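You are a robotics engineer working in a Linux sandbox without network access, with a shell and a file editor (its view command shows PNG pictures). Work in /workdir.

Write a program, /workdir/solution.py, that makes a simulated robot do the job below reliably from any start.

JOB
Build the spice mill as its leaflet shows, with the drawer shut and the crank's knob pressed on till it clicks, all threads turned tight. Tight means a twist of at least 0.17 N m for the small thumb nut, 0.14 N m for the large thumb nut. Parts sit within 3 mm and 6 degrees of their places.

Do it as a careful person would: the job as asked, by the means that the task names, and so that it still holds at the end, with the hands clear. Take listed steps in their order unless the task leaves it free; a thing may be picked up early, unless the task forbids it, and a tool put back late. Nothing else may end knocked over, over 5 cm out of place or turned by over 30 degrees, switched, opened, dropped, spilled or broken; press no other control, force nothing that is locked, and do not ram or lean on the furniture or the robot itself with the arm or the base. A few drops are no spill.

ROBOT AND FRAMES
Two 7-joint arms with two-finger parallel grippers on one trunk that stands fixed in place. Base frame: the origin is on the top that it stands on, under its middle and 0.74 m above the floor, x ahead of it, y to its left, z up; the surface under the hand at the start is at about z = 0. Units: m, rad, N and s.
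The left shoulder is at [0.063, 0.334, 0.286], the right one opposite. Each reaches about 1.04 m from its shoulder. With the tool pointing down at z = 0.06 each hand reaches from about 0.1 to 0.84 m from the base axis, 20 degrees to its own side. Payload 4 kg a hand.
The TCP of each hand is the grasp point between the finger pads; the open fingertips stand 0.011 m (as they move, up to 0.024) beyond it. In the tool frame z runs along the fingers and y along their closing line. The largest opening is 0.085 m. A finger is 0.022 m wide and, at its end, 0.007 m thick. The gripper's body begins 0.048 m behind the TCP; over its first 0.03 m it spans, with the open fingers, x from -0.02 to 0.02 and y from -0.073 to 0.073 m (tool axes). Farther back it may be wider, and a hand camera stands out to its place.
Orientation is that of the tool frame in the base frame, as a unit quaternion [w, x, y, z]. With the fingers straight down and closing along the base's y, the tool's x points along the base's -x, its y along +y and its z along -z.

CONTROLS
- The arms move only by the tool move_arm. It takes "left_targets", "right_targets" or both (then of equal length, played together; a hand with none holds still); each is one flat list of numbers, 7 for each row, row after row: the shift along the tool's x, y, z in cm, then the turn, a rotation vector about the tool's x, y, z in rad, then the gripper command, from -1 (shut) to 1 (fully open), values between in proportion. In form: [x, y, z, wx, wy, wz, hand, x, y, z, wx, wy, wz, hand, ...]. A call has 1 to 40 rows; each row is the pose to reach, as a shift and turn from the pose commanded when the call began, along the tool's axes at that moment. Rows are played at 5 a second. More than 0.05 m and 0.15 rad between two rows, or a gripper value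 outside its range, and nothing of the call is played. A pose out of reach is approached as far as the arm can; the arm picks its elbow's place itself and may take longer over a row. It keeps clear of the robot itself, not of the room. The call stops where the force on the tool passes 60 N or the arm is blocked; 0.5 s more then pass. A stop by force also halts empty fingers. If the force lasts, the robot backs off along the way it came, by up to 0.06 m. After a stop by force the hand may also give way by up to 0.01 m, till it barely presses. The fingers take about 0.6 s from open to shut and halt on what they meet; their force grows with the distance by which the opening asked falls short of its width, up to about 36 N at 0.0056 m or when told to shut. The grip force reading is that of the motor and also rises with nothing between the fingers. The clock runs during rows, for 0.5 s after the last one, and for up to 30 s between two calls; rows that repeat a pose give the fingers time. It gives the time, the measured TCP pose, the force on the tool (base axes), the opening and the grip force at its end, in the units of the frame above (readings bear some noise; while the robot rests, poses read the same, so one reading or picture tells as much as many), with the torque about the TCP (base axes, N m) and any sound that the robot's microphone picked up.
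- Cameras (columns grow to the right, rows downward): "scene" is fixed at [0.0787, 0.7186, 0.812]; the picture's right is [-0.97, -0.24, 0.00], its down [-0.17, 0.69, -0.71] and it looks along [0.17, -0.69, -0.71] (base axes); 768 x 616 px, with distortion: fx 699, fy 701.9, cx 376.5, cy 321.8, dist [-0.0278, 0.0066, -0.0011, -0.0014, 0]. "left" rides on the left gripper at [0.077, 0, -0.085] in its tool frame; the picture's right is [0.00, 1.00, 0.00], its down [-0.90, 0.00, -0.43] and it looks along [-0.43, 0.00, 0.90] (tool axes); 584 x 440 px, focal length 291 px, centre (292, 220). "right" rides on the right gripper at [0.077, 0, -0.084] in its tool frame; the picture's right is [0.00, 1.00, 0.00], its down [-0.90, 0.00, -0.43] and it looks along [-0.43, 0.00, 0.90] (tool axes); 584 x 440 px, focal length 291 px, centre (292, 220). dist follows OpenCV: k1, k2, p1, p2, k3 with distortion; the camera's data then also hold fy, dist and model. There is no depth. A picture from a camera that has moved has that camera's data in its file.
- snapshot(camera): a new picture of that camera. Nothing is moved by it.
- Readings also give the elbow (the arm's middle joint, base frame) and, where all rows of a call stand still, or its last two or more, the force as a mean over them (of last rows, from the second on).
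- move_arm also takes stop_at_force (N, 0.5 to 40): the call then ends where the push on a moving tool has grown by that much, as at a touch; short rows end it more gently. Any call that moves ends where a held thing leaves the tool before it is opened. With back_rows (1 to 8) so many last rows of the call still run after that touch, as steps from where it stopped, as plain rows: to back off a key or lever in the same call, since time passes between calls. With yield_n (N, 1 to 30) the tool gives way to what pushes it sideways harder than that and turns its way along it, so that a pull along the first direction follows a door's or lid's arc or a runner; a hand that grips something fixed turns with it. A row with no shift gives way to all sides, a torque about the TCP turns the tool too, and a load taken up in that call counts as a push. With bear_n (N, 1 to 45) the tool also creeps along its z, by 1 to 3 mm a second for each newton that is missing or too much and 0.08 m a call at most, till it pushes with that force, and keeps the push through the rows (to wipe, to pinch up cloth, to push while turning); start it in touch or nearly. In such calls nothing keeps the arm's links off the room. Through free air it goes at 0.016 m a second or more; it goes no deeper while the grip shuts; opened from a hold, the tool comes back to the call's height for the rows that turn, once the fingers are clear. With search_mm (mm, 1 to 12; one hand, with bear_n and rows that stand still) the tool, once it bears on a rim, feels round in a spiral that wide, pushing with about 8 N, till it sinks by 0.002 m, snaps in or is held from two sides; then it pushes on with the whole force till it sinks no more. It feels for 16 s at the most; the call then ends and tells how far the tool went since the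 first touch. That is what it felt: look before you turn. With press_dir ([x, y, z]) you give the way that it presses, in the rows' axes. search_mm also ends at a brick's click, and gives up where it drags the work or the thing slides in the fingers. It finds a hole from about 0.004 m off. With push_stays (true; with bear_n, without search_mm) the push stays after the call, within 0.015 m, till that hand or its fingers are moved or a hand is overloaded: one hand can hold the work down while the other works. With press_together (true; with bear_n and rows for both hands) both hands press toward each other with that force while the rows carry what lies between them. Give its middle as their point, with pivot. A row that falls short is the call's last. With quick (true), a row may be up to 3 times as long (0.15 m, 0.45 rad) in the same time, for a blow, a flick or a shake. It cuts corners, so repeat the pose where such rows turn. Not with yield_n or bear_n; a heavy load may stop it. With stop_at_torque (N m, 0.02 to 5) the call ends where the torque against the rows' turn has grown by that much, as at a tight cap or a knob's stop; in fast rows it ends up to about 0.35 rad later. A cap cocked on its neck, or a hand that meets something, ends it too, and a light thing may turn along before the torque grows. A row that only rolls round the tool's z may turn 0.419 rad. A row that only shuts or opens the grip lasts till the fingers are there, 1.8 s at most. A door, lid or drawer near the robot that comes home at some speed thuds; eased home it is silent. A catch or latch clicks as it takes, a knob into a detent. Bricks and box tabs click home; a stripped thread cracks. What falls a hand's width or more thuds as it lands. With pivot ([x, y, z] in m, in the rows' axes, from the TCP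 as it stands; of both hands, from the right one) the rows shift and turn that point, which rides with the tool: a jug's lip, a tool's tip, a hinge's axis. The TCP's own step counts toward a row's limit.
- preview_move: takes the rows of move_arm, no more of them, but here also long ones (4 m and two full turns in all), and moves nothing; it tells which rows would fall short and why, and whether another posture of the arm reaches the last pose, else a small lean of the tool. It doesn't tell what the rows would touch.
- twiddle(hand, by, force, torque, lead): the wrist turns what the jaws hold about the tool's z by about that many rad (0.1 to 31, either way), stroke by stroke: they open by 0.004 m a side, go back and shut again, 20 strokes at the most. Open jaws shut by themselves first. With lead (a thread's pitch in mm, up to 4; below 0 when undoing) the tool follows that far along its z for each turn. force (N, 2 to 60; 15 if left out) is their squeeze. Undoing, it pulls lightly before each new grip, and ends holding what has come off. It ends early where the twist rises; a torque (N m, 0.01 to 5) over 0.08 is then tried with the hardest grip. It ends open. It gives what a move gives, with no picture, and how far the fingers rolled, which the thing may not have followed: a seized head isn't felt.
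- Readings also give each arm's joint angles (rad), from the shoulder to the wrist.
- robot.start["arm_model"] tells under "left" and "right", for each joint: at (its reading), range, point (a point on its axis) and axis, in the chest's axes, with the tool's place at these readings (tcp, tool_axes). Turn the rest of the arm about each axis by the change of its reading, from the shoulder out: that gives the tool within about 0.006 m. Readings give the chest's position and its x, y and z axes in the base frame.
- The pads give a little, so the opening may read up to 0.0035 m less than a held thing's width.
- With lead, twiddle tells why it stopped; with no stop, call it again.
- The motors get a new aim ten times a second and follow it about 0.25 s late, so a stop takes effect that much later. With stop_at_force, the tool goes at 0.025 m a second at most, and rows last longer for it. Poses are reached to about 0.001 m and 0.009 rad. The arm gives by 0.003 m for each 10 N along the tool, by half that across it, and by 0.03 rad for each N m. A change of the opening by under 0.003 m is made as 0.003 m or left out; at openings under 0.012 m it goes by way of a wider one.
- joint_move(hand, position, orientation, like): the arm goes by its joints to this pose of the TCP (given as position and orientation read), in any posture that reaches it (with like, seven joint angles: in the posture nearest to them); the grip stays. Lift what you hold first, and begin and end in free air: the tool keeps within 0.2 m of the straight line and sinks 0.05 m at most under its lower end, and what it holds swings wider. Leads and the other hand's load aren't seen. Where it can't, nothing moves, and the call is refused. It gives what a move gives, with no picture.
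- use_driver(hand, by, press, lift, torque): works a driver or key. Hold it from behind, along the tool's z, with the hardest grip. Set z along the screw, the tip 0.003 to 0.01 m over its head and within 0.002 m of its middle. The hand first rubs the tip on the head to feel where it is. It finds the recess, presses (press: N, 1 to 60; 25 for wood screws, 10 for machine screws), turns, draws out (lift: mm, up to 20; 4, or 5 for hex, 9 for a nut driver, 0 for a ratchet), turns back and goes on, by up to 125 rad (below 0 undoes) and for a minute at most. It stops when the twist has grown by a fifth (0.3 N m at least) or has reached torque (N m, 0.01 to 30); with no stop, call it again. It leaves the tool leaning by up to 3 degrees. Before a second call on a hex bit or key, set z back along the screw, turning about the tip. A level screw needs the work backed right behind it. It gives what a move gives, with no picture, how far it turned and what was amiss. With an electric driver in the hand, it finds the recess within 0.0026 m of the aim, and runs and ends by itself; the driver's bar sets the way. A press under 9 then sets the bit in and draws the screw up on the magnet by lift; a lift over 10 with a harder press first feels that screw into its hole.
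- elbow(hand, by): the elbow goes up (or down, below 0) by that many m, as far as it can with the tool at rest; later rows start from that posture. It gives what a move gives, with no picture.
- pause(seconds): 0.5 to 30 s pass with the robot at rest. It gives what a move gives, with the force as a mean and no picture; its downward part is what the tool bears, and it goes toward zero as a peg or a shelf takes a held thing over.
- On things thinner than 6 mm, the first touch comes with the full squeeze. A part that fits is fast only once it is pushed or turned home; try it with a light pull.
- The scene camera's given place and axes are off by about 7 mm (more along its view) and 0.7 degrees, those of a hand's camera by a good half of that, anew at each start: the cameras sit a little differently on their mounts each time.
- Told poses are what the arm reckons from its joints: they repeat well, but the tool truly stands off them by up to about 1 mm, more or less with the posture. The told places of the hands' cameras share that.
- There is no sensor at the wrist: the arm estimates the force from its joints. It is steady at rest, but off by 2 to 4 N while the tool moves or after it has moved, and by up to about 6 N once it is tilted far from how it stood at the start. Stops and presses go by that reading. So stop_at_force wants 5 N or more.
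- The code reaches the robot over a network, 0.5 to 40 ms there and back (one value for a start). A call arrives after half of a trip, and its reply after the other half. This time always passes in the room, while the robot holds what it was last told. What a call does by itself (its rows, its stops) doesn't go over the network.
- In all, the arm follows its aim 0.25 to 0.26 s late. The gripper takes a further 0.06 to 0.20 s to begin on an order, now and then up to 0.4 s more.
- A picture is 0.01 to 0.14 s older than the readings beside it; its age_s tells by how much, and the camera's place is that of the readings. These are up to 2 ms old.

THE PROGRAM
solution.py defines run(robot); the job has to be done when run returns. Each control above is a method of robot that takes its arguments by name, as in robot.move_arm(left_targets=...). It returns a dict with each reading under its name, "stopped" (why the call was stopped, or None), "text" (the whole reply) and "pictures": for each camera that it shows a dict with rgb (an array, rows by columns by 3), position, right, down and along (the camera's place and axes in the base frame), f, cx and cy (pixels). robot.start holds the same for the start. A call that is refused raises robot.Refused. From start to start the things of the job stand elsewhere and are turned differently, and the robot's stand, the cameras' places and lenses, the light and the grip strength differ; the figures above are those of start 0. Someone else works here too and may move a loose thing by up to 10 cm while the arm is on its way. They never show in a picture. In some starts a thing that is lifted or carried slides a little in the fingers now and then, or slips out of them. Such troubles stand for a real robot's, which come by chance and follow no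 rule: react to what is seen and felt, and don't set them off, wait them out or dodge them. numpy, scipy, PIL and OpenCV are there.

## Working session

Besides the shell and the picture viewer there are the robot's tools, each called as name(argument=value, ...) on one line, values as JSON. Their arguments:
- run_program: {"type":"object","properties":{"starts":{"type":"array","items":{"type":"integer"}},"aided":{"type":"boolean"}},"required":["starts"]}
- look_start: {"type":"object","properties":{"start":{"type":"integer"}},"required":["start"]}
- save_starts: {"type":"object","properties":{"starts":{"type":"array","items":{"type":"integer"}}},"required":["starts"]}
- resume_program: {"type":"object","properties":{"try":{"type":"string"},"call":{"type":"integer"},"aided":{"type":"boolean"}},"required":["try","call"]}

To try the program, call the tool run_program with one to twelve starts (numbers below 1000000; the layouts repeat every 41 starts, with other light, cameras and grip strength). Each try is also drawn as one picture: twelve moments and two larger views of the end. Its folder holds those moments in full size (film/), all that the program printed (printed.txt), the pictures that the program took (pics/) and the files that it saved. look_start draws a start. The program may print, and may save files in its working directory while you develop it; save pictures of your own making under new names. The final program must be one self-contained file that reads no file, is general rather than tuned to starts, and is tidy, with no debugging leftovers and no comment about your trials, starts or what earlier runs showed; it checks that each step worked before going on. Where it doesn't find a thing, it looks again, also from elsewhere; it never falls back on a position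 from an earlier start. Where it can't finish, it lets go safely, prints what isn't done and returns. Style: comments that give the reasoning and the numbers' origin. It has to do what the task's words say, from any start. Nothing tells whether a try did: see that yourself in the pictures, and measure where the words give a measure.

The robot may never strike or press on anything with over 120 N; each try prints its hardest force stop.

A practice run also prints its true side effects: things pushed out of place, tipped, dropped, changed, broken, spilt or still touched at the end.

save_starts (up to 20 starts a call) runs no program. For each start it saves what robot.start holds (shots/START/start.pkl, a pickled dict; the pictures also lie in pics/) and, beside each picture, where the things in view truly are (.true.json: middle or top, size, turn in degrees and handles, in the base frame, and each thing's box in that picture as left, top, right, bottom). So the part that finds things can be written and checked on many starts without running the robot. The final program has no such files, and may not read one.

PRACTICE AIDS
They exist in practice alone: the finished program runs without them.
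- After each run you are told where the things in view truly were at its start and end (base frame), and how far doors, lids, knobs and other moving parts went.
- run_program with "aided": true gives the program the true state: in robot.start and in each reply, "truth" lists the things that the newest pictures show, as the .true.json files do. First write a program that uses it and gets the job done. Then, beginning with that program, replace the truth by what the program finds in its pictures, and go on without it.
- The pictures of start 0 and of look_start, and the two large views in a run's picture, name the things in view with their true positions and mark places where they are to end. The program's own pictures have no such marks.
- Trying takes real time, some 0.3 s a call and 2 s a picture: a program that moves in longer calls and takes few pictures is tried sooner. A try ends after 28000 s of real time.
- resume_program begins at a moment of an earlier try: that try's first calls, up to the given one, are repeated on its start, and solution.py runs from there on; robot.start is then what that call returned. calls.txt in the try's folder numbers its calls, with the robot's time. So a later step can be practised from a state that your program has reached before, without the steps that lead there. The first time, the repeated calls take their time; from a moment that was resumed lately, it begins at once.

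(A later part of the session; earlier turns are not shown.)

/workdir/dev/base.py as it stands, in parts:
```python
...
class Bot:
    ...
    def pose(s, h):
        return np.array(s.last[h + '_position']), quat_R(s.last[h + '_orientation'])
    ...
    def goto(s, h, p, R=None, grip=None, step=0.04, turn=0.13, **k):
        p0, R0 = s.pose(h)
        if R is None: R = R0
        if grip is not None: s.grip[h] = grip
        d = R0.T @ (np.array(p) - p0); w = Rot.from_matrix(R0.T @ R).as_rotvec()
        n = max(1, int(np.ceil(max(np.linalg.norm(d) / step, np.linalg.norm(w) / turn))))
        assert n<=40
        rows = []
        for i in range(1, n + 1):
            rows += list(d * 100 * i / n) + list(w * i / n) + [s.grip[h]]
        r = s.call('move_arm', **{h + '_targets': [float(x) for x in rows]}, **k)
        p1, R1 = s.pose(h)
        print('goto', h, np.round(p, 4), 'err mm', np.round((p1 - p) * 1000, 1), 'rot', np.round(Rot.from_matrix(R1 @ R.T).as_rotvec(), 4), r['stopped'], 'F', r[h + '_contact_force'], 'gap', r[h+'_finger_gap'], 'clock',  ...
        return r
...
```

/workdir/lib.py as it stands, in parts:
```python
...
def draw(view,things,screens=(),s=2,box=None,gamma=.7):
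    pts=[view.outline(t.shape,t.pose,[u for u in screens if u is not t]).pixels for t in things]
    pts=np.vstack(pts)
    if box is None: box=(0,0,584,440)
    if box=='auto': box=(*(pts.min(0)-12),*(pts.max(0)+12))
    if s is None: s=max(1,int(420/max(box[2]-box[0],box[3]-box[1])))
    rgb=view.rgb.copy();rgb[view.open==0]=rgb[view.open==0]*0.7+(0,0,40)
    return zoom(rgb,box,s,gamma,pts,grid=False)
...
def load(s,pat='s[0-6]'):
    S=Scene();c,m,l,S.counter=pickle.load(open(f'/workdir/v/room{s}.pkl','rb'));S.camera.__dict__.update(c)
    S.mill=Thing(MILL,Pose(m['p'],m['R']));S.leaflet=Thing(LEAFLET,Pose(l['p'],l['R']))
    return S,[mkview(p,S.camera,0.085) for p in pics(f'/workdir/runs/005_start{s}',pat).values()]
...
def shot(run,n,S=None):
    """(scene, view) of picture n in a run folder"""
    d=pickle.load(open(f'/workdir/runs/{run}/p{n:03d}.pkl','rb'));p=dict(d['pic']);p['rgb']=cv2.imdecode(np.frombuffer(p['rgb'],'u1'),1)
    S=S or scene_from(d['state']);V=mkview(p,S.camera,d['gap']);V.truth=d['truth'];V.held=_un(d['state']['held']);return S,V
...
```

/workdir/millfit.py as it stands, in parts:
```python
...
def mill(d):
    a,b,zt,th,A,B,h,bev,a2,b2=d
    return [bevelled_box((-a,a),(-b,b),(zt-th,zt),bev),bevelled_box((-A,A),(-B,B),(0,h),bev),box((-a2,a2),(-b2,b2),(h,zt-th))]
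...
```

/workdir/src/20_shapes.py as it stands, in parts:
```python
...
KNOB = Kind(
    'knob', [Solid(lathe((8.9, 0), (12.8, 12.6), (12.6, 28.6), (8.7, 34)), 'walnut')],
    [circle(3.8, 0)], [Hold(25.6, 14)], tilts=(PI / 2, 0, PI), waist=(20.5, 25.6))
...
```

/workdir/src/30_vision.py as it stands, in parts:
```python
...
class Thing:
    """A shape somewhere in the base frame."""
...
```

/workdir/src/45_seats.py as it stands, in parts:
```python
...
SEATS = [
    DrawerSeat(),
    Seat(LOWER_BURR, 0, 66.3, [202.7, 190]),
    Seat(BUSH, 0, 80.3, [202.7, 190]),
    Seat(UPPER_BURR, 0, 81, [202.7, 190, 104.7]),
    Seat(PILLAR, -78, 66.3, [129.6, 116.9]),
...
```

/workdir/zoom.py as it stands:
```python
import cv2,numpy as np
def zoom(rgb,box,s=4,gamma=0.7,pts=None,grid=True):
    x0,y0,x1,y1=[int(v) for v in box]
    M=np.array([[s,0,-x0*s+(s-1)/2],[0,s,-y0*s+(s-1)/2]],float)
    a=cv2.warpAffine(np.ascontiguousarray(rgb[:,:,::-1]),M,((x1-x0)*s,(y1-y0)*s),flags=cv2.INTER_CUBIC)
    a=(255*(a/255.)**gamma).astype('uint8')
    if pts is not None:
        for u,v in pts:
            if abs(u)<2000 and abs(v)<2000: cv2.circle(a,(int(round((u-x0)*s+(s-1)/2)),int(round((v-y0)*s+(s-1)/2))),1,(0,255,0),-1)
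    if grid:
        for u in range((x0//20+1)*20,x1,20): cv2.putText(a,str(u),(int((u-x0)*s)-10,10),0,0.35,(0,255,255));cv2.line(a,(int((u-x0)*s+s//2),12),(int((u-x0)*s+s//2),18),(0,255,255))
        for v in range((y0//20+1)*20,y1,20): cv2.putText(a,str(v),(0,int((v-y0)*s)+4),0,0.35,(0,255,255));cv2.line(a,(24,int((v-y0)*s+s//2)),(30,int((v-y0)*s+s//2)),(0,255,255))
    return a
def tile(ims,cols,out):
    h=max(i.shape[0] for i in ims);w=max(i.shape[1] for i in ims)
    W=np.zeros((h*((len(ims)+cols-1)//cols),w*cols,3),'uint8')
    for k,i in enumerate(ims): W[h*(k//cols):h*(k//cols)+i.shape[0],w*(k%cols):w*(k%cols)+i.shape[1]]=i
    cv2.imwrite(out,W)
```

```bash
cd /workdir && cat src/30_vision.py
```

```text
# ---------------------------------------------------------------- pictures

class Camera:
    """How the hand camera truly sits: its told place, corrected by `fix` (shift, turn)."""

    TOLD = Pose(vec(78.0, 1.8, -84.6) * MM, rot_y(-0.4445) @ rot_z(PI / 2))

    def __init__(self):
        self.fix = np.zeros(6)
        self.slack = 15     # px by which the fingers may show off their place; less once calibrated
        self.table = None   # the bare table's tint in this light; colours are judged against it


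def tint(rgb):
    """Log ratios red to green and green to blue, which shade hardly changes, and log brightness."""
    level = np.log(rgb + 6)
    return np.dstack([level[..., 0] - level[..., 1], level[..., 1] - level[..., 2], level.mean(2)])


# Hue (degrees), its tolerance and the least saturation of each finish, in the plane of the two
# ratios with the table at zero. Measured on the parts; steel and black have no hue.
HUES = {'red': (12, 12, 0.6), 'walnut': (36, 16, 0.15), 'copper': (42, 13, 0.3),
        'wood': (57, 10, 0.25), 'brass': (78, 17, 0.45), 'green': (140, 40, 0.08)}


def disc(radius):
    return cv2.getStructuringElement(cv2.MORPH_ELLIPSE, (2 * radius + 1,) * 2)


def look_up(image, pixels):
    """Interpolated values of an image at an array of (column, row); zero outside it."""
    shape = pixels.shape[:-1] + image.shape[2:]
    if not pixels.size:
        return np.zeros(shape, image.dtype)
    grid = np.ascontiguousarray(pixels, 'f4').reshape(-1, pixels.shape[-2], 2)
    return cv2.remap(image, grid, None, cv2.INTER_LINEAR).reshape(shape)


class Outline:
    """Sample points on a shape's visible edges: in its frame, in the picture, and their normals."""

    def __init__(self, points, pixels, normals, finishes, share=1.0):
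        self.points, self.pixels, self.normals = points, pixels, normals
        self.finishes, self.share = finishes, share

    def only(self, keep):
        return Outline(self.points[keep], self.pixels[keep], self.normals[keep],
                       self.finishes[keep], keep.mean() if keep.size else 0.0)


class View:
    """One picture of the hand camera."""

    def __init__(self, picture, camera, gap):
        self.camera, self.gap = camera, gap
        self.f, self.centre = picture['f'], vec(picture['cx'], picture['cy']) - 0.5
        u, _, v = np.linalg.svd(np.array([picture[k] for k in ('right', 'down', 'along')]).T)
        self.told = Pose(picture['position'], u @ v)
        self.tool = self.told * Camera.TOLD.inverse()
        self.smooth = cv2.GaussianBlur(picture['rgb'].astype('f4'), (0, 0), 0.7)
        self.refresh()

    def refresh(self):
        """Take over the camera's present correction, and mask what the fingers cover."""
        self.eye = self.told * Pose().nudged(self.camera.fix)
        self.open = np.ones(self.smooth.shape[:2], np.uint8)
        self.open[:2] = self.open[-2:] = self.open[:, :2] = self.open[:, -2:] = 0
        fingers = [self.tool(piece) for piece in gripper(self.gap).pieces]
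        self.open = self.without(fingers, self.camera.slack)

    def without(self, bodies, slack):
        """The open part of the picture, less these convex bodies and `slack` px round them."""
        covered = np.zeros_like(self.open)
        for points in bodies:
            seen = (points - self.eye.p) @ self.eye.R
            front, back = seen[seen[:, 2] > 0.01, None], seen[seen[:, 2] <= 0.01]
            if len(front):      # what lies behind the camera is cut off
                cuts = front + (back - front) * (0.01 - front[..., 2:]) / (back - front)[..., 2:]
                seen = np.vstack([front[:, 0], cuts.reshape(-1, 3)])
                hull = cv2.convexHull(self.pixels(seen).round().astype('i4'))
                cv2.fillConvexPoly(covered, hull, 1)
        return self.open * (1 - cv2.dilate(covered, disc(slack)))

    def pixels(self, seen):
        return seen[..., :2] / np.maximum(seen[..., 2:], 0.01) * self.f + self.centre

    def project(self, points):
        return self.pixels((points - self.eye.p) @ self.eye.R)

    def faces(self, point, radius):
        """Whether any of a ball can be in the picture."""
        seen = (point - self.eye.p) @ self.eye.R
        return (np.abs(seen[:2]) < seen[2] * self.centre / self.f + 1.4 * radius).all()

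    def edges(self, shape, pose, eye=None, most=500):
        """The edges that `shape` would show at `pose` if nothing else were in the way."""
        seen = (eye or self.eye).inverse() * pose
        loops = [solid.points[cv2.convexHull(self.pixels(seen(solid.points)).astype('f4'),
                                             returnPoints=False)[:, 0]]
                 for solid in shape.solids] + shape.rims
        finishes = [solid.finish for solid in shape.solids] + [''] * len(shape.rims)
        finishes = np.repeat(finishes, [len(loop) for loop in loops])
        starts, ends = np.vstack(loops), np.vstack([np.roll(loop, -1, 0) for loop in loops])
        along = self.pixels(seen(ends)) - self.pixels(seen(starts))
        lengths = norm(along) + 1e-9
        total = np.cumsum(lengths)
        marks = np.arange(0, total[-1], max(2.0, total[-1] / most))
        i = np.searchsorted(total, marks)
        points = ends[i] + (starts[i] - ends[i]) * ((total[i] - marks) / lengths[i])[:, None]
        own = np.ones(len(i), bool)
        for solid in shape.solids:
            own &= ~solid.hides(seen.inverse().p, points, -0.25 * MM)
        outward = along[i][:, ::-1] * (1, -1) / lengths[i, None]
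        return Outline(points, self.pixels(seen(points)), outward, finishes[i]).only(own)

    def outline(self, shape, pose, screens=(), eye=None, outer=False):
        """Those edges, less what the fingers or the things in `screens` hide.

        With `outer`, only the silhouette of the whole: it is the one edge that a wide search
        can't mix up with its neighbours.
        """
        eye = eye or self.eye
        edges = self.edges(shape, pose, eye)
        keep = (look_up(self.open, edges.pixels) > 0) | (shape is PAD_SIDES)
        if outer:
            beside = np.c_[(edges.pixels + 2 * edges.normals - self.centre) / self.f, keep * 0 + 1]
            into = pose.inverse() * eye
            for solid in shape.solids:
                keep &= ~solid.hides(into.p, into(beside), 0)
        for other in screens:
            if in_line(eye.p, pose(shape.middle), shape.radius, other):
                into = other.pose.inverse()
                points = (into * pose)(edges.points)
                for solid in other.shape.solids:
                    keep[keep] = ~solid.hides(into(eye.p), points[keep], 0.8 * MM)
        return edges.only(keep)

    @cached_property
    def grain(self):
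        """Edge directions as a doubled-angle field: length 1 on a clear edge, 0 on a plain face."""
        level = np.log(self.smooth + 30)
        dx, dy = (cv2.Sobel(level, -1, *order) / 8 for order in ((1, 0), (0, 1)))
        power = (dx * dx + dy * dy).sum(2)
        faint = max(6 * np.median(power), 0.03 ** 2)
        field = np.dstack([(dx * dx - dy * dy).sum(2), 2 * (dx * dy).sum(2)])
        return field / (power + faint)[..., None].astype('f4')

    @cached_property
    def soft_grain(self):
        return cv2.GaussianBlur(self.grain, (0, 0), 1.5)

    @cached_property
    def colours(self):
        """For each finish, where the picture could show it; and where it shows bare table."""
        a, b, level = np.moveaxis(tint(self.smooth) - self.camera.table, -1, 0)
        hue, saturation = np.degrees(np.arctan2(b, a)), np.hypot(a, b)
        maps = {name: (np.abs(hue - middle) < tolerance) & (saturation > least)
                for name, (middle, tolerance, least) in HUES.items()}
        maps['steel'] = saturation < 0.2
        maps['black'] = (saturation < 0.2) & (level < -0.2)
        maps['paper'] = (saturation < 0.3) & (level > 0)
        # Bare table is grey and smooth over a large area; a steel face is grey and smooth too, but
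        # its edge cuts it off from the rest.
        plain = (saturation < 0.2) & (level > -1.1) & (norm(self.soft_grain) < 0.3)
        plain = cv2.morphologyEx(plain.astype('u1'), cv2.MORPH_OPEN, disc(2))
        _, labels, sizes, _ = cv2.connectedComponentsWithStats(plain, connectivity=4)
        maps['table'] = (plain > 0) & (sizes[labels, cv2.CC_STAT_AREA] > 2500)
        return {name: where.astype('f4') for name, where in maps.items()}

    def agreement(self, outline, pixels, mask, grain):
        """How well an outline, drawn at `pixels` (any number of times), fits edges and colours.

        Gives the fit, from 0 to 1, and the share of the outline that lies in `mask`.
        """
        nx, ny = outline.normals.T
        shown = look_up(mask, pixels).astype('f4')
        field = look_up(grain, pixels)
        aligned = (shown * field[..., 0]) @ (nx * nx - ny * ny) + (shown * field[..., 1]) @ (2 * nx * ny)
        inside = pixels - (2.5 * outline.normals).astype('f4')
        coloured = sum((shown * look_up(self.colours[finish], inside)) @ (outline.finishes == finish)
                       for finish in set(outline.finishes) - {''})
        edge = aligned / (shown.sum(-1) + 1)
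        colour = (coloured + 1) / (shown @ (outline.finishes != '') + 2)
        return np.maximum(edge, 0) * np.minimum(0.3 + colour, 1), shown.mean(-1)

    def edge_offsets(self, outline, reach):
        """Along each normal, how far off the best edge within `reach` px is, and how strong."""
        steps = spread(reach + 1, 0.5)
        across = outline.pixels[:, None] + outline.normals[:, None] * steps[:, None]
        profile = look_up(self.smooth, across)
        slope, steps = norm(profile[:, 2:] - profile[:, :-2]), steps[2:-2]
        before, here, after = slope[:, :-2], slope[:, 1:-1], slope[:, 2:]
        merit = here * (here >= before) * (here >= after) * np.exp(-0.5 * (steps / reach) ** 2)
        best = np.arange(len(merit)), merit.argmax(1)
        a, b, c = before[best], here[best], after[best]
        between = np.clip(0.25 * (a - c) / np.minimum(a - 2 * b + c, -1e-6), -0.5, 0.5)
        return steps[best[1]] + between, merit[best]


def in_line(eye, middle, radius, other):
    """Whether `other` can overlap a ball, as seen from the eye."""
    a, b = middle - eye, other.middle - eye
    return norm(a / norm(a) - b / norm(b)) < 1.1 * (radius / norm(a) + other.shape.radius / norm(b))


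class Thing:
    """A shape somewhere in the base frame."""

    def __init__(self, shape, pose):
        self.shape, self.pose = shape, pose

    @property
    def middle(self):
        return self.pose(self.shape.middle)

    @property
    def bodies(self):
        return [self.pose(solid.points) for solid in self.shape.solids]


def adjust(sights, doubt, reaches):
    """Move models onto the edges in pictures (Gauss-Newton, with outliers weighted down).

    A sight is (view, shape, screens, used, place); place(x) gives the camera's pose and the
    shape's, and depends on the numbers x[used]. `doubt` is how far each number may be from zero.
    `reaches` are the search widths, in px, of the rounds.
    """
    x = np.zeros(len(doubt))
    for reach in reaches:
        stiffness, pull = np.diag(1 / doubt ** 2), -x / doubt ** 2
        for view, shape, screens, used, place in sights:
            eye, pose = place(x)
            outline = view.outline(shape, pose, screens, eye, outer=reach > 3 or shape is MILL)
            if len(outline.points) < 8:
                continue
            offsets, strength = view.edge_offsets(outline, reach)
            slopes = []
            for k in used:
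                eye, pose = place(x + 1e-5 * (np.arange(len(x)) == k))
                moved = view.pixels((eye.inverse() * pose)(outline.points)) - outline.pixels
                slopes.append((moved * outline.normals).sum(1) / 1e-5)
            # A slope of 12 grey levels a pixel counts as a full edge, good to 0.7 px.
            weight = (np.minimum(strength / 12, 1) / 0.7) ** 2 / (1 + (offsets / (0.3 * reach)) ** 2)
            slopes = np.array(slopes)
            stiffness[np.ix_(used, used)] += (slopes * weight) @ slopes.T
            pull[used] += (slopes * weight) @ offsets
        x = x + np.linalg.solve(stiffness, pull)
    return x



def freedoms(shifts=(), turns=()):
    """Ways in which a fit may move a thing; the length of each is how far it is expected to."""
    return np.array([np.r_[way, 0, 0, 0] for way in shifts] + [np.r_[0, 0, 0, way] for way in turns])


ON_TABLE = freedoms([(5 * MM, 0, 0), (0, 5 * MM, 0)], [(0, 0, 0.15)])


def fit(shape, pose, views, screens, free=ON_TABLE, reaches=(4, 3, 2, 1.5)):
    """The pose near `pose` at which the shape lies best on the edges in these pictures."""
    middle = pose(shape.middle)

    def placer(view):
        return lambda x: (view.eye, pose.nudged(x @ free, middle))

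    sights = [(view, shape, screens, range(len(free)), placer(view))
              for view in views if view.faces(middle, shape.radius)]
    return pose.nudged(adjust(sights, np.ones(len(free)), reaches) @ free, middle)


def match(shape, pose, views, screens):
    """How well the pictures show the shape at `pose` (0 to 1), and how many times over they should."""
    total, shown = 0.0, 0.0
    for view in views:
        if view.faces(pose(shape.middle), shape.radius):
            outline = view.outline(shape, pose, screens)
            if len(outline.points) >= 8:
                quality, _ = view.agreement(outline, outline.pixels, view.open, view.grain)
                total, shown = total + quality * outline.share, shown + outline.share
    return total / (shown + 0.05), shown


def scan(shape, pose, shifts, views, masks):
    """A quick, soft `match` of the shape at many small shifts from `pose`."""
    total, shown = np.zeros(len(shifts)), np.zeros(len(shifts))
    for view, mask in zip(views, masks):
        if view.faces(pose(shape.middle), shape.radius + norm(shifts).max()):
            edges = view.edges(shape, pose, most=100)
            seen = ((view.eye.inverse() * pose)(edges.points).T.astype('f4')[:, None]
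                    + (shifts @ view.eye.R).T.astype('f4')[:, :, None])
            pixels = np.dstack([seen[k] / np.maximum(seen[2], 0.01) * view.f + float(view.centre[k])
                                for k in (0, 1)])
            quality, share = view.agreement(edges, pixels, mask, view.soft_grain)
            total, shown = total + quality * share, shown + share
    return total / (shown + 0.4)


def level_shifts(reach, step):
    return np.array([(x, y, 0) for x in spread(reach, step) for y in spread(reach, step)])


SPOT = 20 * MM      # each of the `spots` stands for the places this far round it


def spots(finish, height, size, zone, views, masks, most):
    """Places in `zone` (x range, y range) that show a patch of this finish, at this height."""
    step = 4 * MM
    cells = np.stack(np.meshgrid(*(np.arange(*ends, step) for ends in zone), [height]), -1)[:, :, 0]
    total, shown = np.zeros(cells.shape[:2]), np.zeros(cells.shape[:2])
    for view, mask in zip(views, masks):
        pixels = view.project(cells)
        if finish not in HUES:      # the blurred, shaded seam round any known thing is grey too
            mask = cv2.erode(mask, disc(5))
        total += look_up(view.colours[finish] * (1 - view.colours['table']) * mask, pixels)
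        shown += look_up(mask, pixels)
    # What stands out from its surroundings counts: a wide area of the same colour is no part.
    near, far = (cv2.GaussianBlur(total / (shown + 0.2), (0, 0), width / step)
                 for width in (0.6 * size, size + 12 * MM))
    evidence, found = near - far, []
    while len(found) < most and evidence.max() > 0.05:
        found.append(cells[np.unravel_index(evidence.argmax(), evidence.shape)])
        evidence[np.abs(cells - found[-1]).max(-1) < SPOT] = 0
    return [spot * (1, 1, 0) for spot in found]


def best_fits(shape, starts, shifts, views, masks, screens, most=5, reaches=(5, 3, 2, 1.5),
              allowed=lambda pose: True):
    """Scan round each group of poses, fit the best few closely: (quality, pose), best first."""
    leads = []
    for group in starts:
        scores = np.array([scan(shape, pose, shifts, views, masks) for pose in group])
        for _ in range(min(2, len(group))):     # a part may pass for itself turned end for end
            i, j = np.unravel_index(scores.argmax(), scores.shape)
            leads.append((scores[i, j], group[i].shifted(shifts[j])))
            scores[[group[i].angle_to(pose) < 1.2 for pose in group]] = -1
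    fits = []
    for score, pose in sorted(leads, key=lambda lead: -lead[0])[:6 * most]:
        if len(fits) < most and score > 0.04 and not any(
                norm(pose.p - other.p) < 5 * MM and pose.angle_to(other) < 0.3 for _, other in fits):
            pose = fit(shape, pose, views, screens, reaches=reaches)
            if allowed(pose):
                quality, shown = match(shape, pose, views, screens)
                fits.append((quality * min(1, shown / 0.6), pose))
    return sorted(fits, key=lambda found: -found[0])
```

```bash
cd /workdir && export OMP_NUM_THREADS=1 OPENBLAS_NUM_THREADS=1 && cat > t48.py <<'E'
exec(open('lib.py').read())
def tr(run,n,name):
    d=pickle.load(open(f'runs/{run}/p{n:03d}.pkl','rb'))
    T=d['truth'] if isinstance(d['truth'],list) else d['truth']['things']
    return [(t['name'],t['centre'],t.get('size'),t.get('yaw')) for t in T if name in t['name']]
ims=[]
run='030_start27'
for n in (446,454,458,465,473):
    S,V=shot(run,n)
    print(n,tr(run,n,'crank'))
    ims.append(draw(V,[Thing(KNOB,SEATS[-1].pose(S)),S.crank],s=1))
print(S.mill.pose.p,S.mill.pose.yaw)
tile(ims,3,'v/a.png')
E
python t48.py; for r in runs/029* runs/030*; do echo $r $(grep -h "along_seat knob" $r/log.txt | head -1 | cut -c17-60) $(grep -h "let_go" $r/log.txt | tail -1| cut -c1-30); done
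```

```text
446 [('crank', [0.394, -0.348, 0.18], [0.108, 0.028, 0.028], -92.0)]
454 [('crank', [0.396, -0.348, 0.18], [0.108, 0.028, 0.028], -89.0)]
458 [('crank', [0.396, -0.348, 0.18], [0.108, 0.028, 0.028], -89.0)]
465 [('crank', [0.396, -0.348, 0.18], [0.108, 0.028, 0.028], -89.0)]
473 [('crank', [0.387, -0.347, 0.18], [0.108, 0.028, 0.028], -100.0)]
[ 0.396 -0.306  0.   ] 0.0013228048004446894
runs/029_start10 q 0.83 off [0.1, -0.8, -0.8] yaw -0.000 let_go [-0.3, -84.9, 177.2] ya
runs/029_start11 q 0.55 off [-0.1, 0.2, -1.9] yaw 0.000 let_go [-0.1, -85.4, 177.4] ya
runs/029_start12 q 0.76 off [0.3, 0.5, -3.9] yaw 0.000 let_go [-0.7, -84.9, 177.3] ya
runs/029_start13 q 0.00 off [0.1, -0.1, 1.2] yaw 0.000 let_go [0.8, -85.2, 176.6] yaw
runs/029_start14 q 0.72 off [-0.5, -0.9, -1.4] yaw -0.000 let_go [-0.2, -86.5, 176.0] ya
runs/029_start15 q 0.73 off [-1.1, -1.0, 5.6] yaw 0.000 let_go [-0.4, -86.7, 175.7] ya
runs/029_start18 q 0.41 off [-0.6, 0.2, 1.9] yaw 0.000 let_go [-1.0, -85.4, 176.7] ya
runs/029_start19 q 0.68 off [-0.4, 0.8, -1.3] yaw 0.000 let_go [0.2, -85.0, 177.0] yaw
runs/029_start8 q 0.41 off [-0.2, -0.9, -2.6] yaw -0.000 let_go [0.0, -85.4, 176.2] yaw
runs/029_start9 q 0.11 off [-0.5, -0.2, -1.8] yaw -0.000 let_go [0.9, -88.0, 175.8] yaw
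runs/030_start20 q 0.84 off [0.0, -0.9, -0.2] yaw 0.000 let_go [0.3, -85.6, 177.3] yaw
runs/030_start21 q 0.74 off [-0.3, 0.0, 0.5] yaw -0.000 let_go [-0.0, -84.8, 177.2] ya
runs/030_start23 q 0.57 off [0.6, 0.3, -0.8] yaw -0.000 let_go [0.2, -84.8, 177.2] yaw
runs/030_start24 q 0.62 off [0.3, -0.6, 0.6] yaw 0.000 let_go [0.1, -84.8, 177.6] yaw
runs/030_start25 q 0.66 off [-0.5, -0.9, -0.3] yaw -0.000 let_go [-0.0, -85.0, 176.8] ya
runs/030_start26 q 0.15 off [0.2, 0.2, 11.9] yaw 0.000 let_go [-0.5, -88.2, 175.4] ya
runs/030_start27 q 0.64 off [-1.1, -1.4, 9.4] yaw -0.000 let_go [-179.7, 240.5, 34.3] y
runs/030_start28 q 0.56 off [-1.3, -0.5, 2.4] yaw -0.000 let_go [-0.7, -85.1, 177.3] ya
runs/030_start29 q 0.61 off [-0.8, 0.4, 3.3] yaw -0.000 let_go [-0.0, -84.9, 177.2] ya
runs/030_start30 q 0.69 off [0.3, -0.5, 1.9] yaw 0.000 let_go [0.6, -84.9, 178.0] yaw
runs/030_start31 let_go [-88.1, 258.7, 11.7] ya
runs/030_start32 q 0.64 off [-0.2, 1.5, 2.8] yaw 0.000 let_go [-1.1, -84.9, 177.5] ya
```

View /workdir/v/a.png

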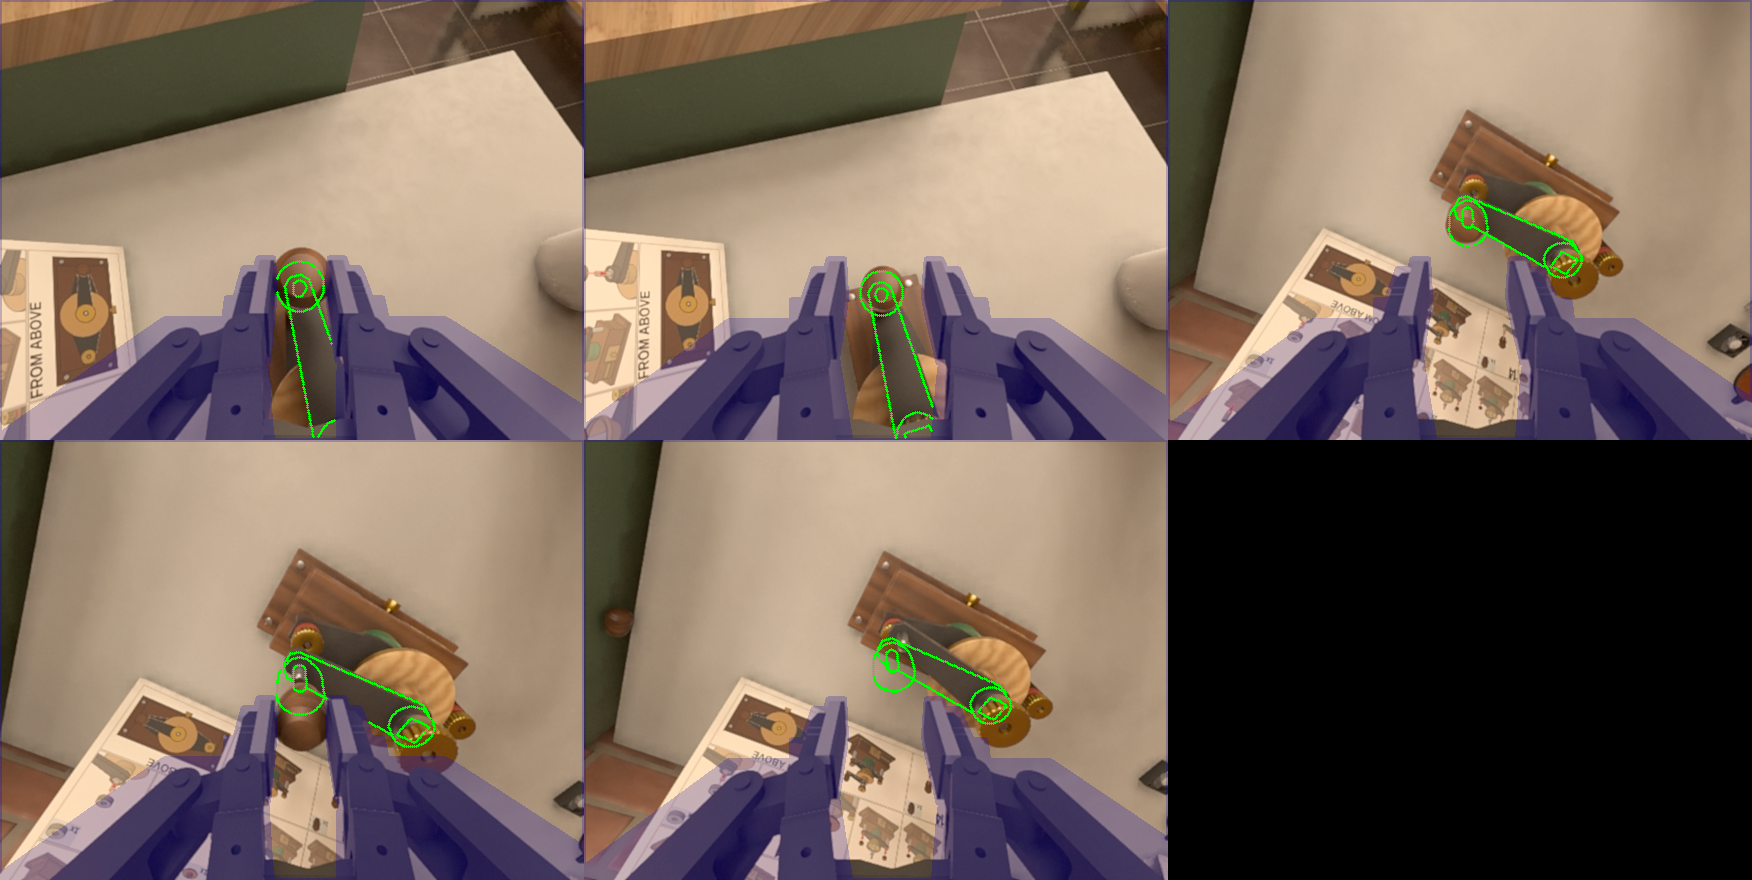

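```bash
cd /workdir && for r in 029_start13 029_start9 030_start26; do echo "#### $r"; ./LL $r '==== 16 place' 'secure' 200 | grep -v "joint_move\|^search.*floor 0.[01][156]" | cut -c1-190 | awk 'NR<3 || NR>10' | head -32; done
```

```text
#### 029_start13
==== 16 place knob call 400 t 1450
MOVE knob ASIDE cost 1.90 hold 35.9 from [431.2,5.9,33.8] yaw -0.523 lean 0.650 to [276.3,195.6,33.8] yaw -0.523 lean 0.650
MISHAP Slip: stopped in row 5 (right hand): the held thing left the tool; the commanded pose is now the measured one
  409 t1481.2  [431.5,6.0,207.0] yaw -0.523 lean 0.649 n1 err [0.4,0.1,0.5] 0.003 F[1.3,-0.5,0.5] g41.4  
  410 t1483.7  [431.1,5.6,289.4] yaw -0.528 lean -0.001 n10 err [-0.4,-0.4,-0.6] 0.005 F[-0.8,-1.2,0.9] g41.4  
HUNT knob [429.9,26.2,185.9] yaw -2.218 up [-0.603,-0.798,-0.004]
  411 t1484.9  [431.1,5.9,289.4] yaw -0.528 lean -0.002 n1 err [-0.4,-0.1,-0.6] 0.006 F[-0.6,-1.2,1.1] g85.1  
  413 PIC
  414 t1487.1  [350.6,53.4,299.9] yaw -0.528 lean -0.002 n1 err [0.4,0.0,-0.2] 0.002 F[0.8,0.0,-0.8] g85.1  
  416 PIC
search knob floor 0.000 q 0.84 [449.9,34.9,12.8] yaw -3.046 up [-0.995,-0.095,0.0] 
along_seat knob q 0.00 off [0.1,-0.1,1.2] yaw 0.000 
MOVE knob ASIDE cost 0.20 hold 25.6 from [429.5,32.9,25.8] yaw -3.046 lean 0.000 to [340.8,182.3,25.8] yaw -3.046 lean 0.000
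  418 t1501.1  [428.9,32.1,85.7] yaw -3.048 lean -0.000 n9 err [-0.6,-0.8,-0.1] 0.006 F[0.5,0.8,0.9] g38.1  
  419 PIC
refit knob q 0.78 moved [0.4,-0.3,0.0] 0.002 
  420 t1502.2  [429.9,32.9,85.5] yaw -3.050 lean 0.002 n2 err [0.1,0.2,-0.3] 0.003 F[0.2,0.4,1.7] g38.1  
  421 t1505.7 S10 [429.9,32.9,25.8] yaw -3.050 lean 0.002 n15 err [0.1,0.2,-0.0] 0.003 F[1.2,0.1,2.1] g38.1  
  422 t1506.8  [429.8,32.9,25.7] yaw -3.050 lean 0.002 n1 err [-0.0,0.2,-0.1] 0.003 F[1.0,0.3,2.1] g25.5  
  423 t1507.8  [429.8,32.7,45.6] yaw -3.050 lean 0.002 n2 err [-0.0,0.0,-0.2] 0.003 F[-0.4,0.3,1.2] g25.5  
  424 t1511.1  [341.8,182.6,225.6] yaw -3.050 lean -0.004 n14 err [1.0,0.3,-0.2] 0.007 F[-0.6,-0.1,1.1] g25.5  
  425 t1512.9  [340.3,183.2,56.6] yaw -3.048 lean -0.002 n6 err [-0.5,0.9,0.9] 0.006 F[-0.1,0.9,0.6] g25.5  
  426 t1515.2 S8 [340.2,182.8,26.1] yaw -3.048 lean -0.004 n9 err [-0.6,0.5,0.4] 0.007 F[0.8,1.4,0.9] g25.5  
let_go [16.5,242.2,13.1] yaw -3.047 up [-0.996,-0.094,0.006]
  427 t1516.3  [340.2,183.3,26.2] yaw -3.048 lean 0.006 n1 err [-0.6,1.0,0.5] 0.006 F[0.7,1.5,0.6] g37.4  
  428 t1517.3  [340.7,182.8,46.6] yaw -3.050 lean 0.006 n2 err [-0.1,0.5,0.9] 0.006 F[-0.8,1.3,-0.3] g37.4  
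  429 t1518.2  [341.1,182.9,75.5] yaw -3.050 lean -0.002 n2 err [0.3,0.6,-0.2] 0.006 F[-0.3,1.3,0.5] g37.4  
  430 PIC
refit knob q 0.79 moved [-0.8,-0.9,0.0] 0.003 
  431 t1520.5  [340.6,154.5,290.4] yaw -3.046 lean -0.000 n8 err [-0.5,0.2,0.4] 0.006 F[1.1,1.4,0.4] g37.4  
MOVE knob seat cost 1.13 hold 25.6 from [332.7,180.6,27.6] yaw 0.098 lean -0.650 to [349.6,-155.3,201.5] yaw -1.068 lean 0.921
  433 t1533.4  [333.1,179.6,87.3] yaw 0.098 lean -0.648 n13 err [0.4,-1.0,-0.3] 0.004 F[1.0,2.8,1.0] g37.4  
#### 029_start9
==== 16 place knob call 382 t 1412
MOVE knob ASIDE cost 2.14 hold 25.6 from [309.0,-185.3,26.4] yaw -0.914 lean -0.800 to [391.2,158.9,26.4] yaw -0.914 lean -0.800
  391 t1435.8  [389.8,159.9,57.1] yaw -0.909 lean -0.799 n6 err [-1.0,0.5,0.4] 0.007 F[0.4,-0.4,0.5] g25.9  
  392 t1438.1 S8 [390.6,160.2,27.0] yaw -0.909 lean -0.799 n9 err [-0.2,0.8,0.3] 0.007 F[-1.8,0.1,-0.4] g25.9  
let_go [-10.4,274.3,13.1] yaw -0.908 up [0.615,-0.788,-0.002]
  393 t1439.0  [390.6,160.2,27.0] yaw -0.909 lean -0.799 n1 err [-0.2,0.8,0.3] 0.007 F[-1.7,0.1,-0.9] g37.6  
  394 t1439.9  [390.5,160.0,47.2] yaw -0.910 lean -0.800 n2 err [-0.3,0.6,0.5] 0.006 F[-0.6,-1.4,-1.4] g37.6  
  395 t1440.8  [390.5,159.9,76.6] yaw -0.920 lean -0.800 n2 err [-0.3,0.5,-0.1] 0.005 F[-0.4,-0.4,-0.5] g37.6  
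  396 PIC
refit knob q 0.75 moved [3.2,2.3,0.0] 0.023 
  397 t1444.4  [391.3,121.7,290.8] yaw -0.918 lean -0.002 n15 err [0.8,-0.4,0.8] 0.002 F[0.3,-1.8,-0.8] g37.6  
MOVE knob seat cost 1.00 hold 25.6 from [408.4,144.3,25.1] yaw -0.891 lean 0.920 to [387.7,-180.2,206.6] yaw -1.061 lean -0.651
  399 t1450.2  [409.2,144.3,83.9] yaw -0.890 lean 0.924 n16 err [0.8,0.0,-1.2] 0.004 F[0.3,-0.2,-0.4] g37.6  
  400 PIC
refit knob q 0.79 moved [-1.5,2.3,0.0] 0.024 
  401 t1451.2  [406.1,145.8,85.5] yaw -0.917 lean 0.913 n2 err [-0.2,-0.3,0.4] 0.008 F[0.2,-1.6,0.4] g37.6  
  402 t1454.7 S10 [406.5,146.1,25.2] yaw -0.915 lean 0.915 n15 err [0.2,-0.0,0.1] 0.006 F[0.2,-0.6,-0.9] g37.6  
  403 t1455.8  [406.5,146.1,25.1] yaw -0.915 lean 0.915 n1 err [0.2,-0.0,-0.0] 0.006 F[0.2,-0.5,-0.9] g25.6  
  404 t1456.8  [405.9,146.1,45.9] yaw -0.915 lean 0.915 n2 err [-0.4,-0.0,0.8] 0.006 F[1.9,0.0,-0.5] g25.6  
  405 t1461.7  [387.2,-181.6,288.5] yaw -1.061 lean -0.649 n22 err [-0.5,-1.4,-1.5] 0.006 F[0.4,1.3,-0.2] g25.6  
  406 t1462.8  [387.3,-179.3,238.2] yaw -1.063 lean -0.656 n3 err [-0.4,0.8,-0.4] 0.001 F[-0.9,-1.7,-0.1] g25.6  
  407 PIC
take_aim shift [0,0,0] slid [-0.4,-0.1,0.0] turn [0.003,0.004,0.001] 
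  408 t1465.8 S7 [387.7,-179.3,223.5] yaw -1.063 lean -0.658 n18 err [-0.3,0.6,13.4] 0.003 F[0.3,-0.3,1.9] g25.6  TOUCH 12 
  409 t1472.1 {'bear_n': 9,'press_dir': [0.61,-0.0,0.79],'search_mm': 2} [384.6,-182.8,204.9] yaw -1.073 lean -0.654 n8 err [-3.1,-3.5,-18.6] 0.016 F[-0.6,-0.7,2.7] g25.6  stopped in row 8 (
  410 t1473.0 S7 [384.4,-182.8,209.5] yaw -1.068 lean -0.654 n1 err [-0.4,-0.2,-0.6] 0.005 F[-0.4,-0.7,-1.9] g25.6  
  411 t1473.9  [389.6,-183.2,208.6] yaw -1.011 lean -0.657 n2 err [0.9,0.1,-0.9] 0.003 F[-1.5,-1.7,0.0] g25.6  
let_go [0.9,-88.0,175.8] yaw -1.010 up [0.001,0.002,1.0]
  412 t1474.8  [389.6,-183.2,208.6] yaw -1.011 lean -0.657 n1 err [0.9,0.1,-0.9] 0.003 F[-1.5,-1.7,0.0] g37.6  
  413 t1475.7  [389.4,-183.4,229.6] yaw -1.010 lean -0.656 n2 err [0.7,-0.1,0.1] 0.002 F[-0.5,-0.3,-1.0] g37.6  
  414 t1476.6  [388.5,-183.1,259.5] yaw -1.010 lean -0.656 n2 err [-0.2,0.2,0.0] 0.002 F[-1.3,1.2,-0.2] g37.6  
  415 PIC
#### 030_start26
==== 16 place knob call 494 t 1722
MOVE knob seat cost 1.03 hold 25.6 from [206.4,-392.2,26.4] yaw 1.330 lean -0.800 to [401.2,-377.5,203.8] yaw 1.334 lean 0.771
  503 t1743.7  [401.0,-376.6,235.4] yaw 1.333 lean 0.771 n3 err [-0.4,0.3,-0.0] 0.002 F[-1.7,0.4,-0.3] g26.0  
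  504 PIC
take_aim shift [0,0,0] slid [-0.3,-1.0,0.2] turn [-0.0,-0.002,0.003] 
  505 t1746.7 S7 [401.3,-377.0,220.3] yaw 1.333 lean 0.773 n18 err [-0.3,-0.4,13.2] 0.003 F[-1.1,0.7,2.4] g26.0  TOUCH 12 
  506 t1753.3 {'bear_n': 9,'press_dir': [-0.7,-0.0,0.72],'search_mm': 2} [398.1,-379.6,201.9] yaw 1.335 lean 0.776 n8 err [-3.2,-2.6,-18.4] 0.004 F[-2.7,0.8,1.0] g26.0  stopped in row 8 (rig
  507 t1754.0 S7 [398.2,-379.7,205.2] yaw 1.331 lean 0.775 n1 err [0.0,0.1,-1.9] 0.004 F[-1.5,-1.3,-2.8] g26.0  
  508 t1754.9  [398.8,-379.6,205.2] yaw 1.343 lean 0.775 n2 err [-0.5,0.1,0.0] 0.004 F[-1.7,0.9,-1.3] g26.0  
let_go [-0.5,-88.2,175.4] yaw -1.796 up [-0.0,0.004,1.0]
  509 t1755.8  [398.8,-379.6,205.2] yaw 1.340 lean 0.776 n1 err [-0.5,0.1,0.0] 0.006 F[-1.6,0.4,-1.0] g38.0  
  510 t1756.7  [398.6,-379.5,226.0] yaw 1.341 lean 0.773 n2 err [-0.7,0.2,0.8] 0.005 F[-1.6,1.0,-1.5] g38.0  
  511 t1757.6  [400.1,-379.8,254.3] yaw 1.347 lean 0.771 n2 err [0.8,-0.1,-0.9] 0.005 F[-0.7,-0.5,-3.0] g38.0  
  512 PIC
along_seat knob q 0.15 off [0.2,0.2,11.9] yaw 0.000 
  513 t1760.0  [400.3,-380.0,291.2] yaw 1.347 lean 0.006 n9 err [0.2,-0.2,1.2] 0.006 F[-0.3,-0.2,0.2] g38.0  
HUNT knob [395.4,-394.0,175.4] yaw -1.796 up [-0.0,0.004,1.0]
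  514 t1761.1  [400.4,-379.9,290.8] yaw 1.347 lean 0.004 n1 err [0.3,-0.1,0.8] 0.004 F[-0.3,-0.8,0.8] g85.2  
  516 PIC
  517 t1763.3  [377.7,-471.8,299.7] yaw 1.350 lean 0.002 n1 err [0.2,0.9,0.0] 0.003 F[-0.1,0.2,-2.3] g85.2  
  519 PIC
search knob floor 0.000 q 0.29 [238.5,-336.2,12.8] yaw -1.590 up [-0.019,-1.0,0.0] 
along_seat knob q 0.60 off [-1.4,-1.2,-0.5] yaw -0.000 
==== 16 secure knob call 519 t 1768
```

```bash
cd /workdir && cat t31.py; for r in runs/02[279]_* runs/030_*; do echo "## $r"; sed -n '/^MOVE knob seat/,/secure knob/p' $r/log.txt | sed -n '/take_aim/,/along_seat/p' | grep "TOUCH\|search_mm\|let_go\|STIR\|along_seat" | sed "s/ move_arm//; s/{'stop_at_force': \([0-9]*\)}/S\1/; s/ q\[[^]]*\]//; s/, /,/g; s/TOUCH stopped in row.*/TOUCH/; s/'press_dir.*'search_mm'/sm/; s/stopped in row.*//; s/ up \[.*//" | cut -c1-150 | head -8 | grep -v "^let_go.*-8[456]\.[0-9],17[67]" | grep -v "along_seat knob q 0.[5-9]"; done
```

```text
import sys,re
for run in sys.argv[1:]:
    print('==',run);line=''
    for l in open(f'runs/{run}/log.txt'):
        if l.startswith('MOVE'):
            if line: print(line)
            m=re.match(r'MOVE (.*) (seat|ASIDE).* lean (\S+)$',l.strip());line=f'{m[1][:11]} {m[2][0]} {m[3][:5]}:' if m[2]=='seat' else ''
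        elif not line: continue
        elif l.startswith('take_aim'): line+=' slid'+re.search(r'slid (\[.*?\])',l)[1].replace(' ','')
        elif "'stop_at_force': 7" in l and 'TOUCH' in l: line+=' T'+re.search(r'err \[.*?, .*?, (.*?)\]',l)[1]
        elif 'search_mm' in l: line+=' sp'
        elif l.startswith('STIR'): line+=' st'
        elif "'bear_n': 45" in l or "'stop_at_force': 40" in l: line+=' P'+re.search(r'err \[.*?, .*?, (.*?)\]',l)[1]
        elif l.startswith('let_go'): line+=' z'+re.search(r'\[.*?, .*?, (.*?)\]',l)[1] if '[' in l else ''
        elif l.startswith('along_seat'): line+=' q'+l.split(' q ')[1].split(' yaw')[0].replace(' ','')
        elif l.startswith('MISHAP'): line+=' !'+l[7:40].strip()
        elif l.startswith('===='): print(line);line=''
## runs/022_start16
## runs/022_start17
## runs/022_start22
## runs/022_start7
along_seat knob q 0.40 off [0.0,-0.5,0.5] yaw 0.000 
## runs/027_start1
## runs/027_start15
## runs/027_start19
## runs/027_start2
## runs/027_start3
## runs/027_start39
## runs/027_start4
## runs/027_start6
## runs/029_start10
## runs/029_start11
## runs/029_start12
## runs/029_start13
## runs/029_start14
  405 t1412.4 S7 [343.5,-156.5,219.0] yaw 1.335 lean -0.921 n18 err [0.4,0.4,13.3] 0.005 F[-0.9,-1.0,3.2] g25.7  TOUCH
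  406 t1420.2 {'bear_n': 9,sm: 2} [342.0,-159.6,199.2] yaw 1.346 lean -0.959 n8 err [-1.5,-3.1,-19.8] 0.041 F[2.0,-1.0,7.3] g25.7  
## runs/029_start15
  426 t1475.5 S7 [390.5,-278.0,219.8] yaw 1.804 lean 0.771 n18 err [0.4,0.1,12.9] 0.005 F[-0.4,2.7,3.5] g25.5  TOUCH
  427 t1483.0 {'bear_n': 9,sm: 2} [389.2,-280.6,200.5] yaw 1.789 lean 0.756 n8 err [-1.3,-2.6,-19.3] 0.022 F[-1.0,1.9,2.0] g25.5 snap 
let_go [-0.4,-86.7,175.7] yaw -1.297
## runs/029_start18
along_seat knob q 0.41 off [-0.6,0.2,1.9] yaw 0.000 
## runs/029_start19
## runs/029_start8
  478 t1639.0 S7 [379.6,-192.2,222.1] yaw -0.031 lean -0.652 n18 err [0.4,0.3,10.8] 0.004 F[0.2,-2.6,3.3] g25.6  TOUCH
  479 t1654.8 {'bear_n': 9,sm: 2} [379.9,-194.2,203.2] yaw -0.038 lean -0.657 n8 err [0.3,-2.0,-18.9] 0.048 F[0.3,-3.3,4.1] g25.6  
along_seat knob q 0.41 off [-0.2,-0.9,-2.6] yaw -0.000 
## runs/029_start9
  408 t1465.8 S7 [387.7,-179.3,223.5] yaw -1.063 lean -0.658 n18 err [-0.3,0.6,13.4] 0.003 F[0.3,-0.3,1.9] g25.6  TOUCH
  409 t1472.1 {'bear_n': 9,sm: 2} [384.6,-182.8,204.9] yaw -1.073 lean -0.654 n8 err [-3.1,-3.5,-18.6] 0.016 F[-0.6,-0.7,2.7] g25.6  
let_go [0.9,-88.0,175.8] yaw -1.010
along_seat knob q 0.11 off [-0.5,-0.2,-1.8] yaw -0.000 
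## runs/030_start20
## runs/030_start21
## runs/030_start23
## runs/030_start24
## runs/030_start25
## runs/030_start26
  505 t1746.7 S7 [401.3,-377.0,220.3] yaw 1.333 lean 0.773 n18 err [-0.3,-0.4,13.2] 0.003 F[-1.1,0.7,2.4] g26.0  TOUCH
  506 t1753.3 {'bear_n': 9,sm: 2} [398.1,-379.6,201.9] yaw 1.335 lean 0.776 n8 err [-3.2,-2.6,-18.4] 0.004 F[-2.7,0.8,1.0] g26.0  
let_go [-0.5,-88.2,175.4] yaw -1.796
along_seat knob q 0.15 off [0.2,0.2,11.9] yaw 0.000 
## runs/030_start27
  447 t1663.1 S7 [398.4,-378.8,221.5] yaw 1.279 lean 0.768 n18 err [0.3,-0.4,14.9] 0.003 F[1.0,-1.6,5.3] g25.9  TOUCH
  448 t1669.7 {'bear_n': 9,sm: 2} [395.8,-380.0,203.1] yaw 1.277 lean 0.761 n8 err [-2.6,-1.2,-18.4] 0.009 F[1.8,1.4,4.6] g25.9  
let_go [0.3,-86.3,175.8] yaw -1.806
  466 t1692.9 S7 [400.3,-391.2,239.4] yaw 0.526 lean -0.001 n17 err [0.6,-0.4,20.0] 0.007 F[-0.3,0.4,3.1] g25.9  TOUCH
  467 t1704.3 {'bear_n': 9,sm: 4} [401.4,-398.5,214.3] yaw 0.538 lean -0.011 n8 err [1.1,-7.3,-25.1] 0.016 F[0.7,-0.3,1.8] g25.9  
let_go [0.2,-92.3,176.7] yaw -1.587
along_seat knob q 0.04 off [-0.2,0.1,16.3] yaw 0.000 
## runs/030_start28
## runs/030_start29
## runs/030_start30
let_go [0.6,-84.9,178.0] yaw 1.578
## runs/030_start31
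## runs/030_start32
```

```bash
cd /workdir && cat > t48.py <<'E'
import pickle,glob,sys
def T(f):
    d=pickle.load(open(f,'rb'))
    return d['truth'] if isinstance(d['truth'],list) else d['truth']['things']
last=None
for f in sorted(glob.glob('runs/030_start27/p*.pkl')):
    if int(f[-7:-4])<395: continue
    s=[(t['name'][:7],t['centre'][2],t.get('yaw')) for t in T(f) if any(k in t['name'] for k in('crank','upper','large','collar'))]
    s=sorted(s)
    if s!=last: print(f[-7:-4],s)
    last=s
print(T(f)[0])
E
python t48.py; grep -h sight_crank runs/02[279]_*/log.txt runs/030*/log.txt | awk '{printf "%s ", $6}'; ls runs/030_start27 | grep -v pkl; cat runs/030_start27/*.txt | tail -5 | cut -c1-600
```

```text
396 [('crank', 0.179, -90.0), ('large t', 0.007, -12.0), ('steel c', 0.188, -134.0), ('upper b', 0.132, 180.0)]
407 [('crank', 0.179, -90.0), ('large t', 0.222, -12.0), ('steel c', 0.188, -134.0), ('upper b', 0.132, 180.0)]
417 [('crank', 0.179, -90.0), ('large t', 0.205, 70.0), ('steel c', 0.188, -134.0), ('upper b', 0.132, 180.0)]
429 [('crank', 0.18, -92.0), ('large t', 0.199, -12.0), ('steel c', 0.187, -143.0), ('upper b', 0.132, 180.0)]
454 [('crank', 0.18, -89.0), ('large t', 0.199, -12.0), ('steel c', 0.187, -141.0), ('upper b', 0.132, 179.0)]
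473 [('crank', 0.18, -100.0), ('large t', 0.199, -12.0), ('steel c', 0.187, -147.0), ('upper b', 0.132, 172.0)]
550 [('crank', 0.18, -101.0), ('large t', 0.199, -12.0), ('steel c', 0.187, -148.0), ('upper b', 0.132, 170.0)]
590 [('crank', 0.18, -102.0), ('large t', 0.199, -12.0), ('steel c', 0.187, -149.0), ('upper b', 0.132, 169.0)]
615 [('crank', 0.18, -110.0), ('large t', 0.199, -12.0), ('steel c', 0.187, -152.0), ('upper b', 0.132, 162.0)]
{'name': 'mill drawer', 'centre': [0.385, -0.307, 0.031], 'size': [0.056, 0.092, 0.039], 'yaw': -90.0, 'tilt': 0, 'foot_top_z': [0.012, 0.051]}
-1.562 -1.572 -1.565 -1.570 -1.578 -1.570 -1.564 -1.589 -1.545 -1.584 -1.549 -1.586 -1.601 -1.593 -1.545 -1.598 -1.588 -1.541 -1.603 -1.585 -1.584 -1.580 -1.559 -1.590 -1.636 -1.546 -1.599 -1.587 -1.549 -1.575 -1.586 calls.txt
film.png
log.txt
printed.txt
solution.py
  682 t2153.6 move_arm  [279.8, -64.3, 289.9] yaw 2.099 lean 0.000 n10 err [-0.2, 0.8, -0.1] 0.005 F[1.6, -1.0, 0.6] g37.7 q[0.9, 0.1, -0.0, 1.8, 0.0, 1.2, -1.9]  
END 2153.6
Stopped: the knob did not go on: too much was in the way
Not done: knob
t 2154 mishaps 1 hunts 5 aside 8
```

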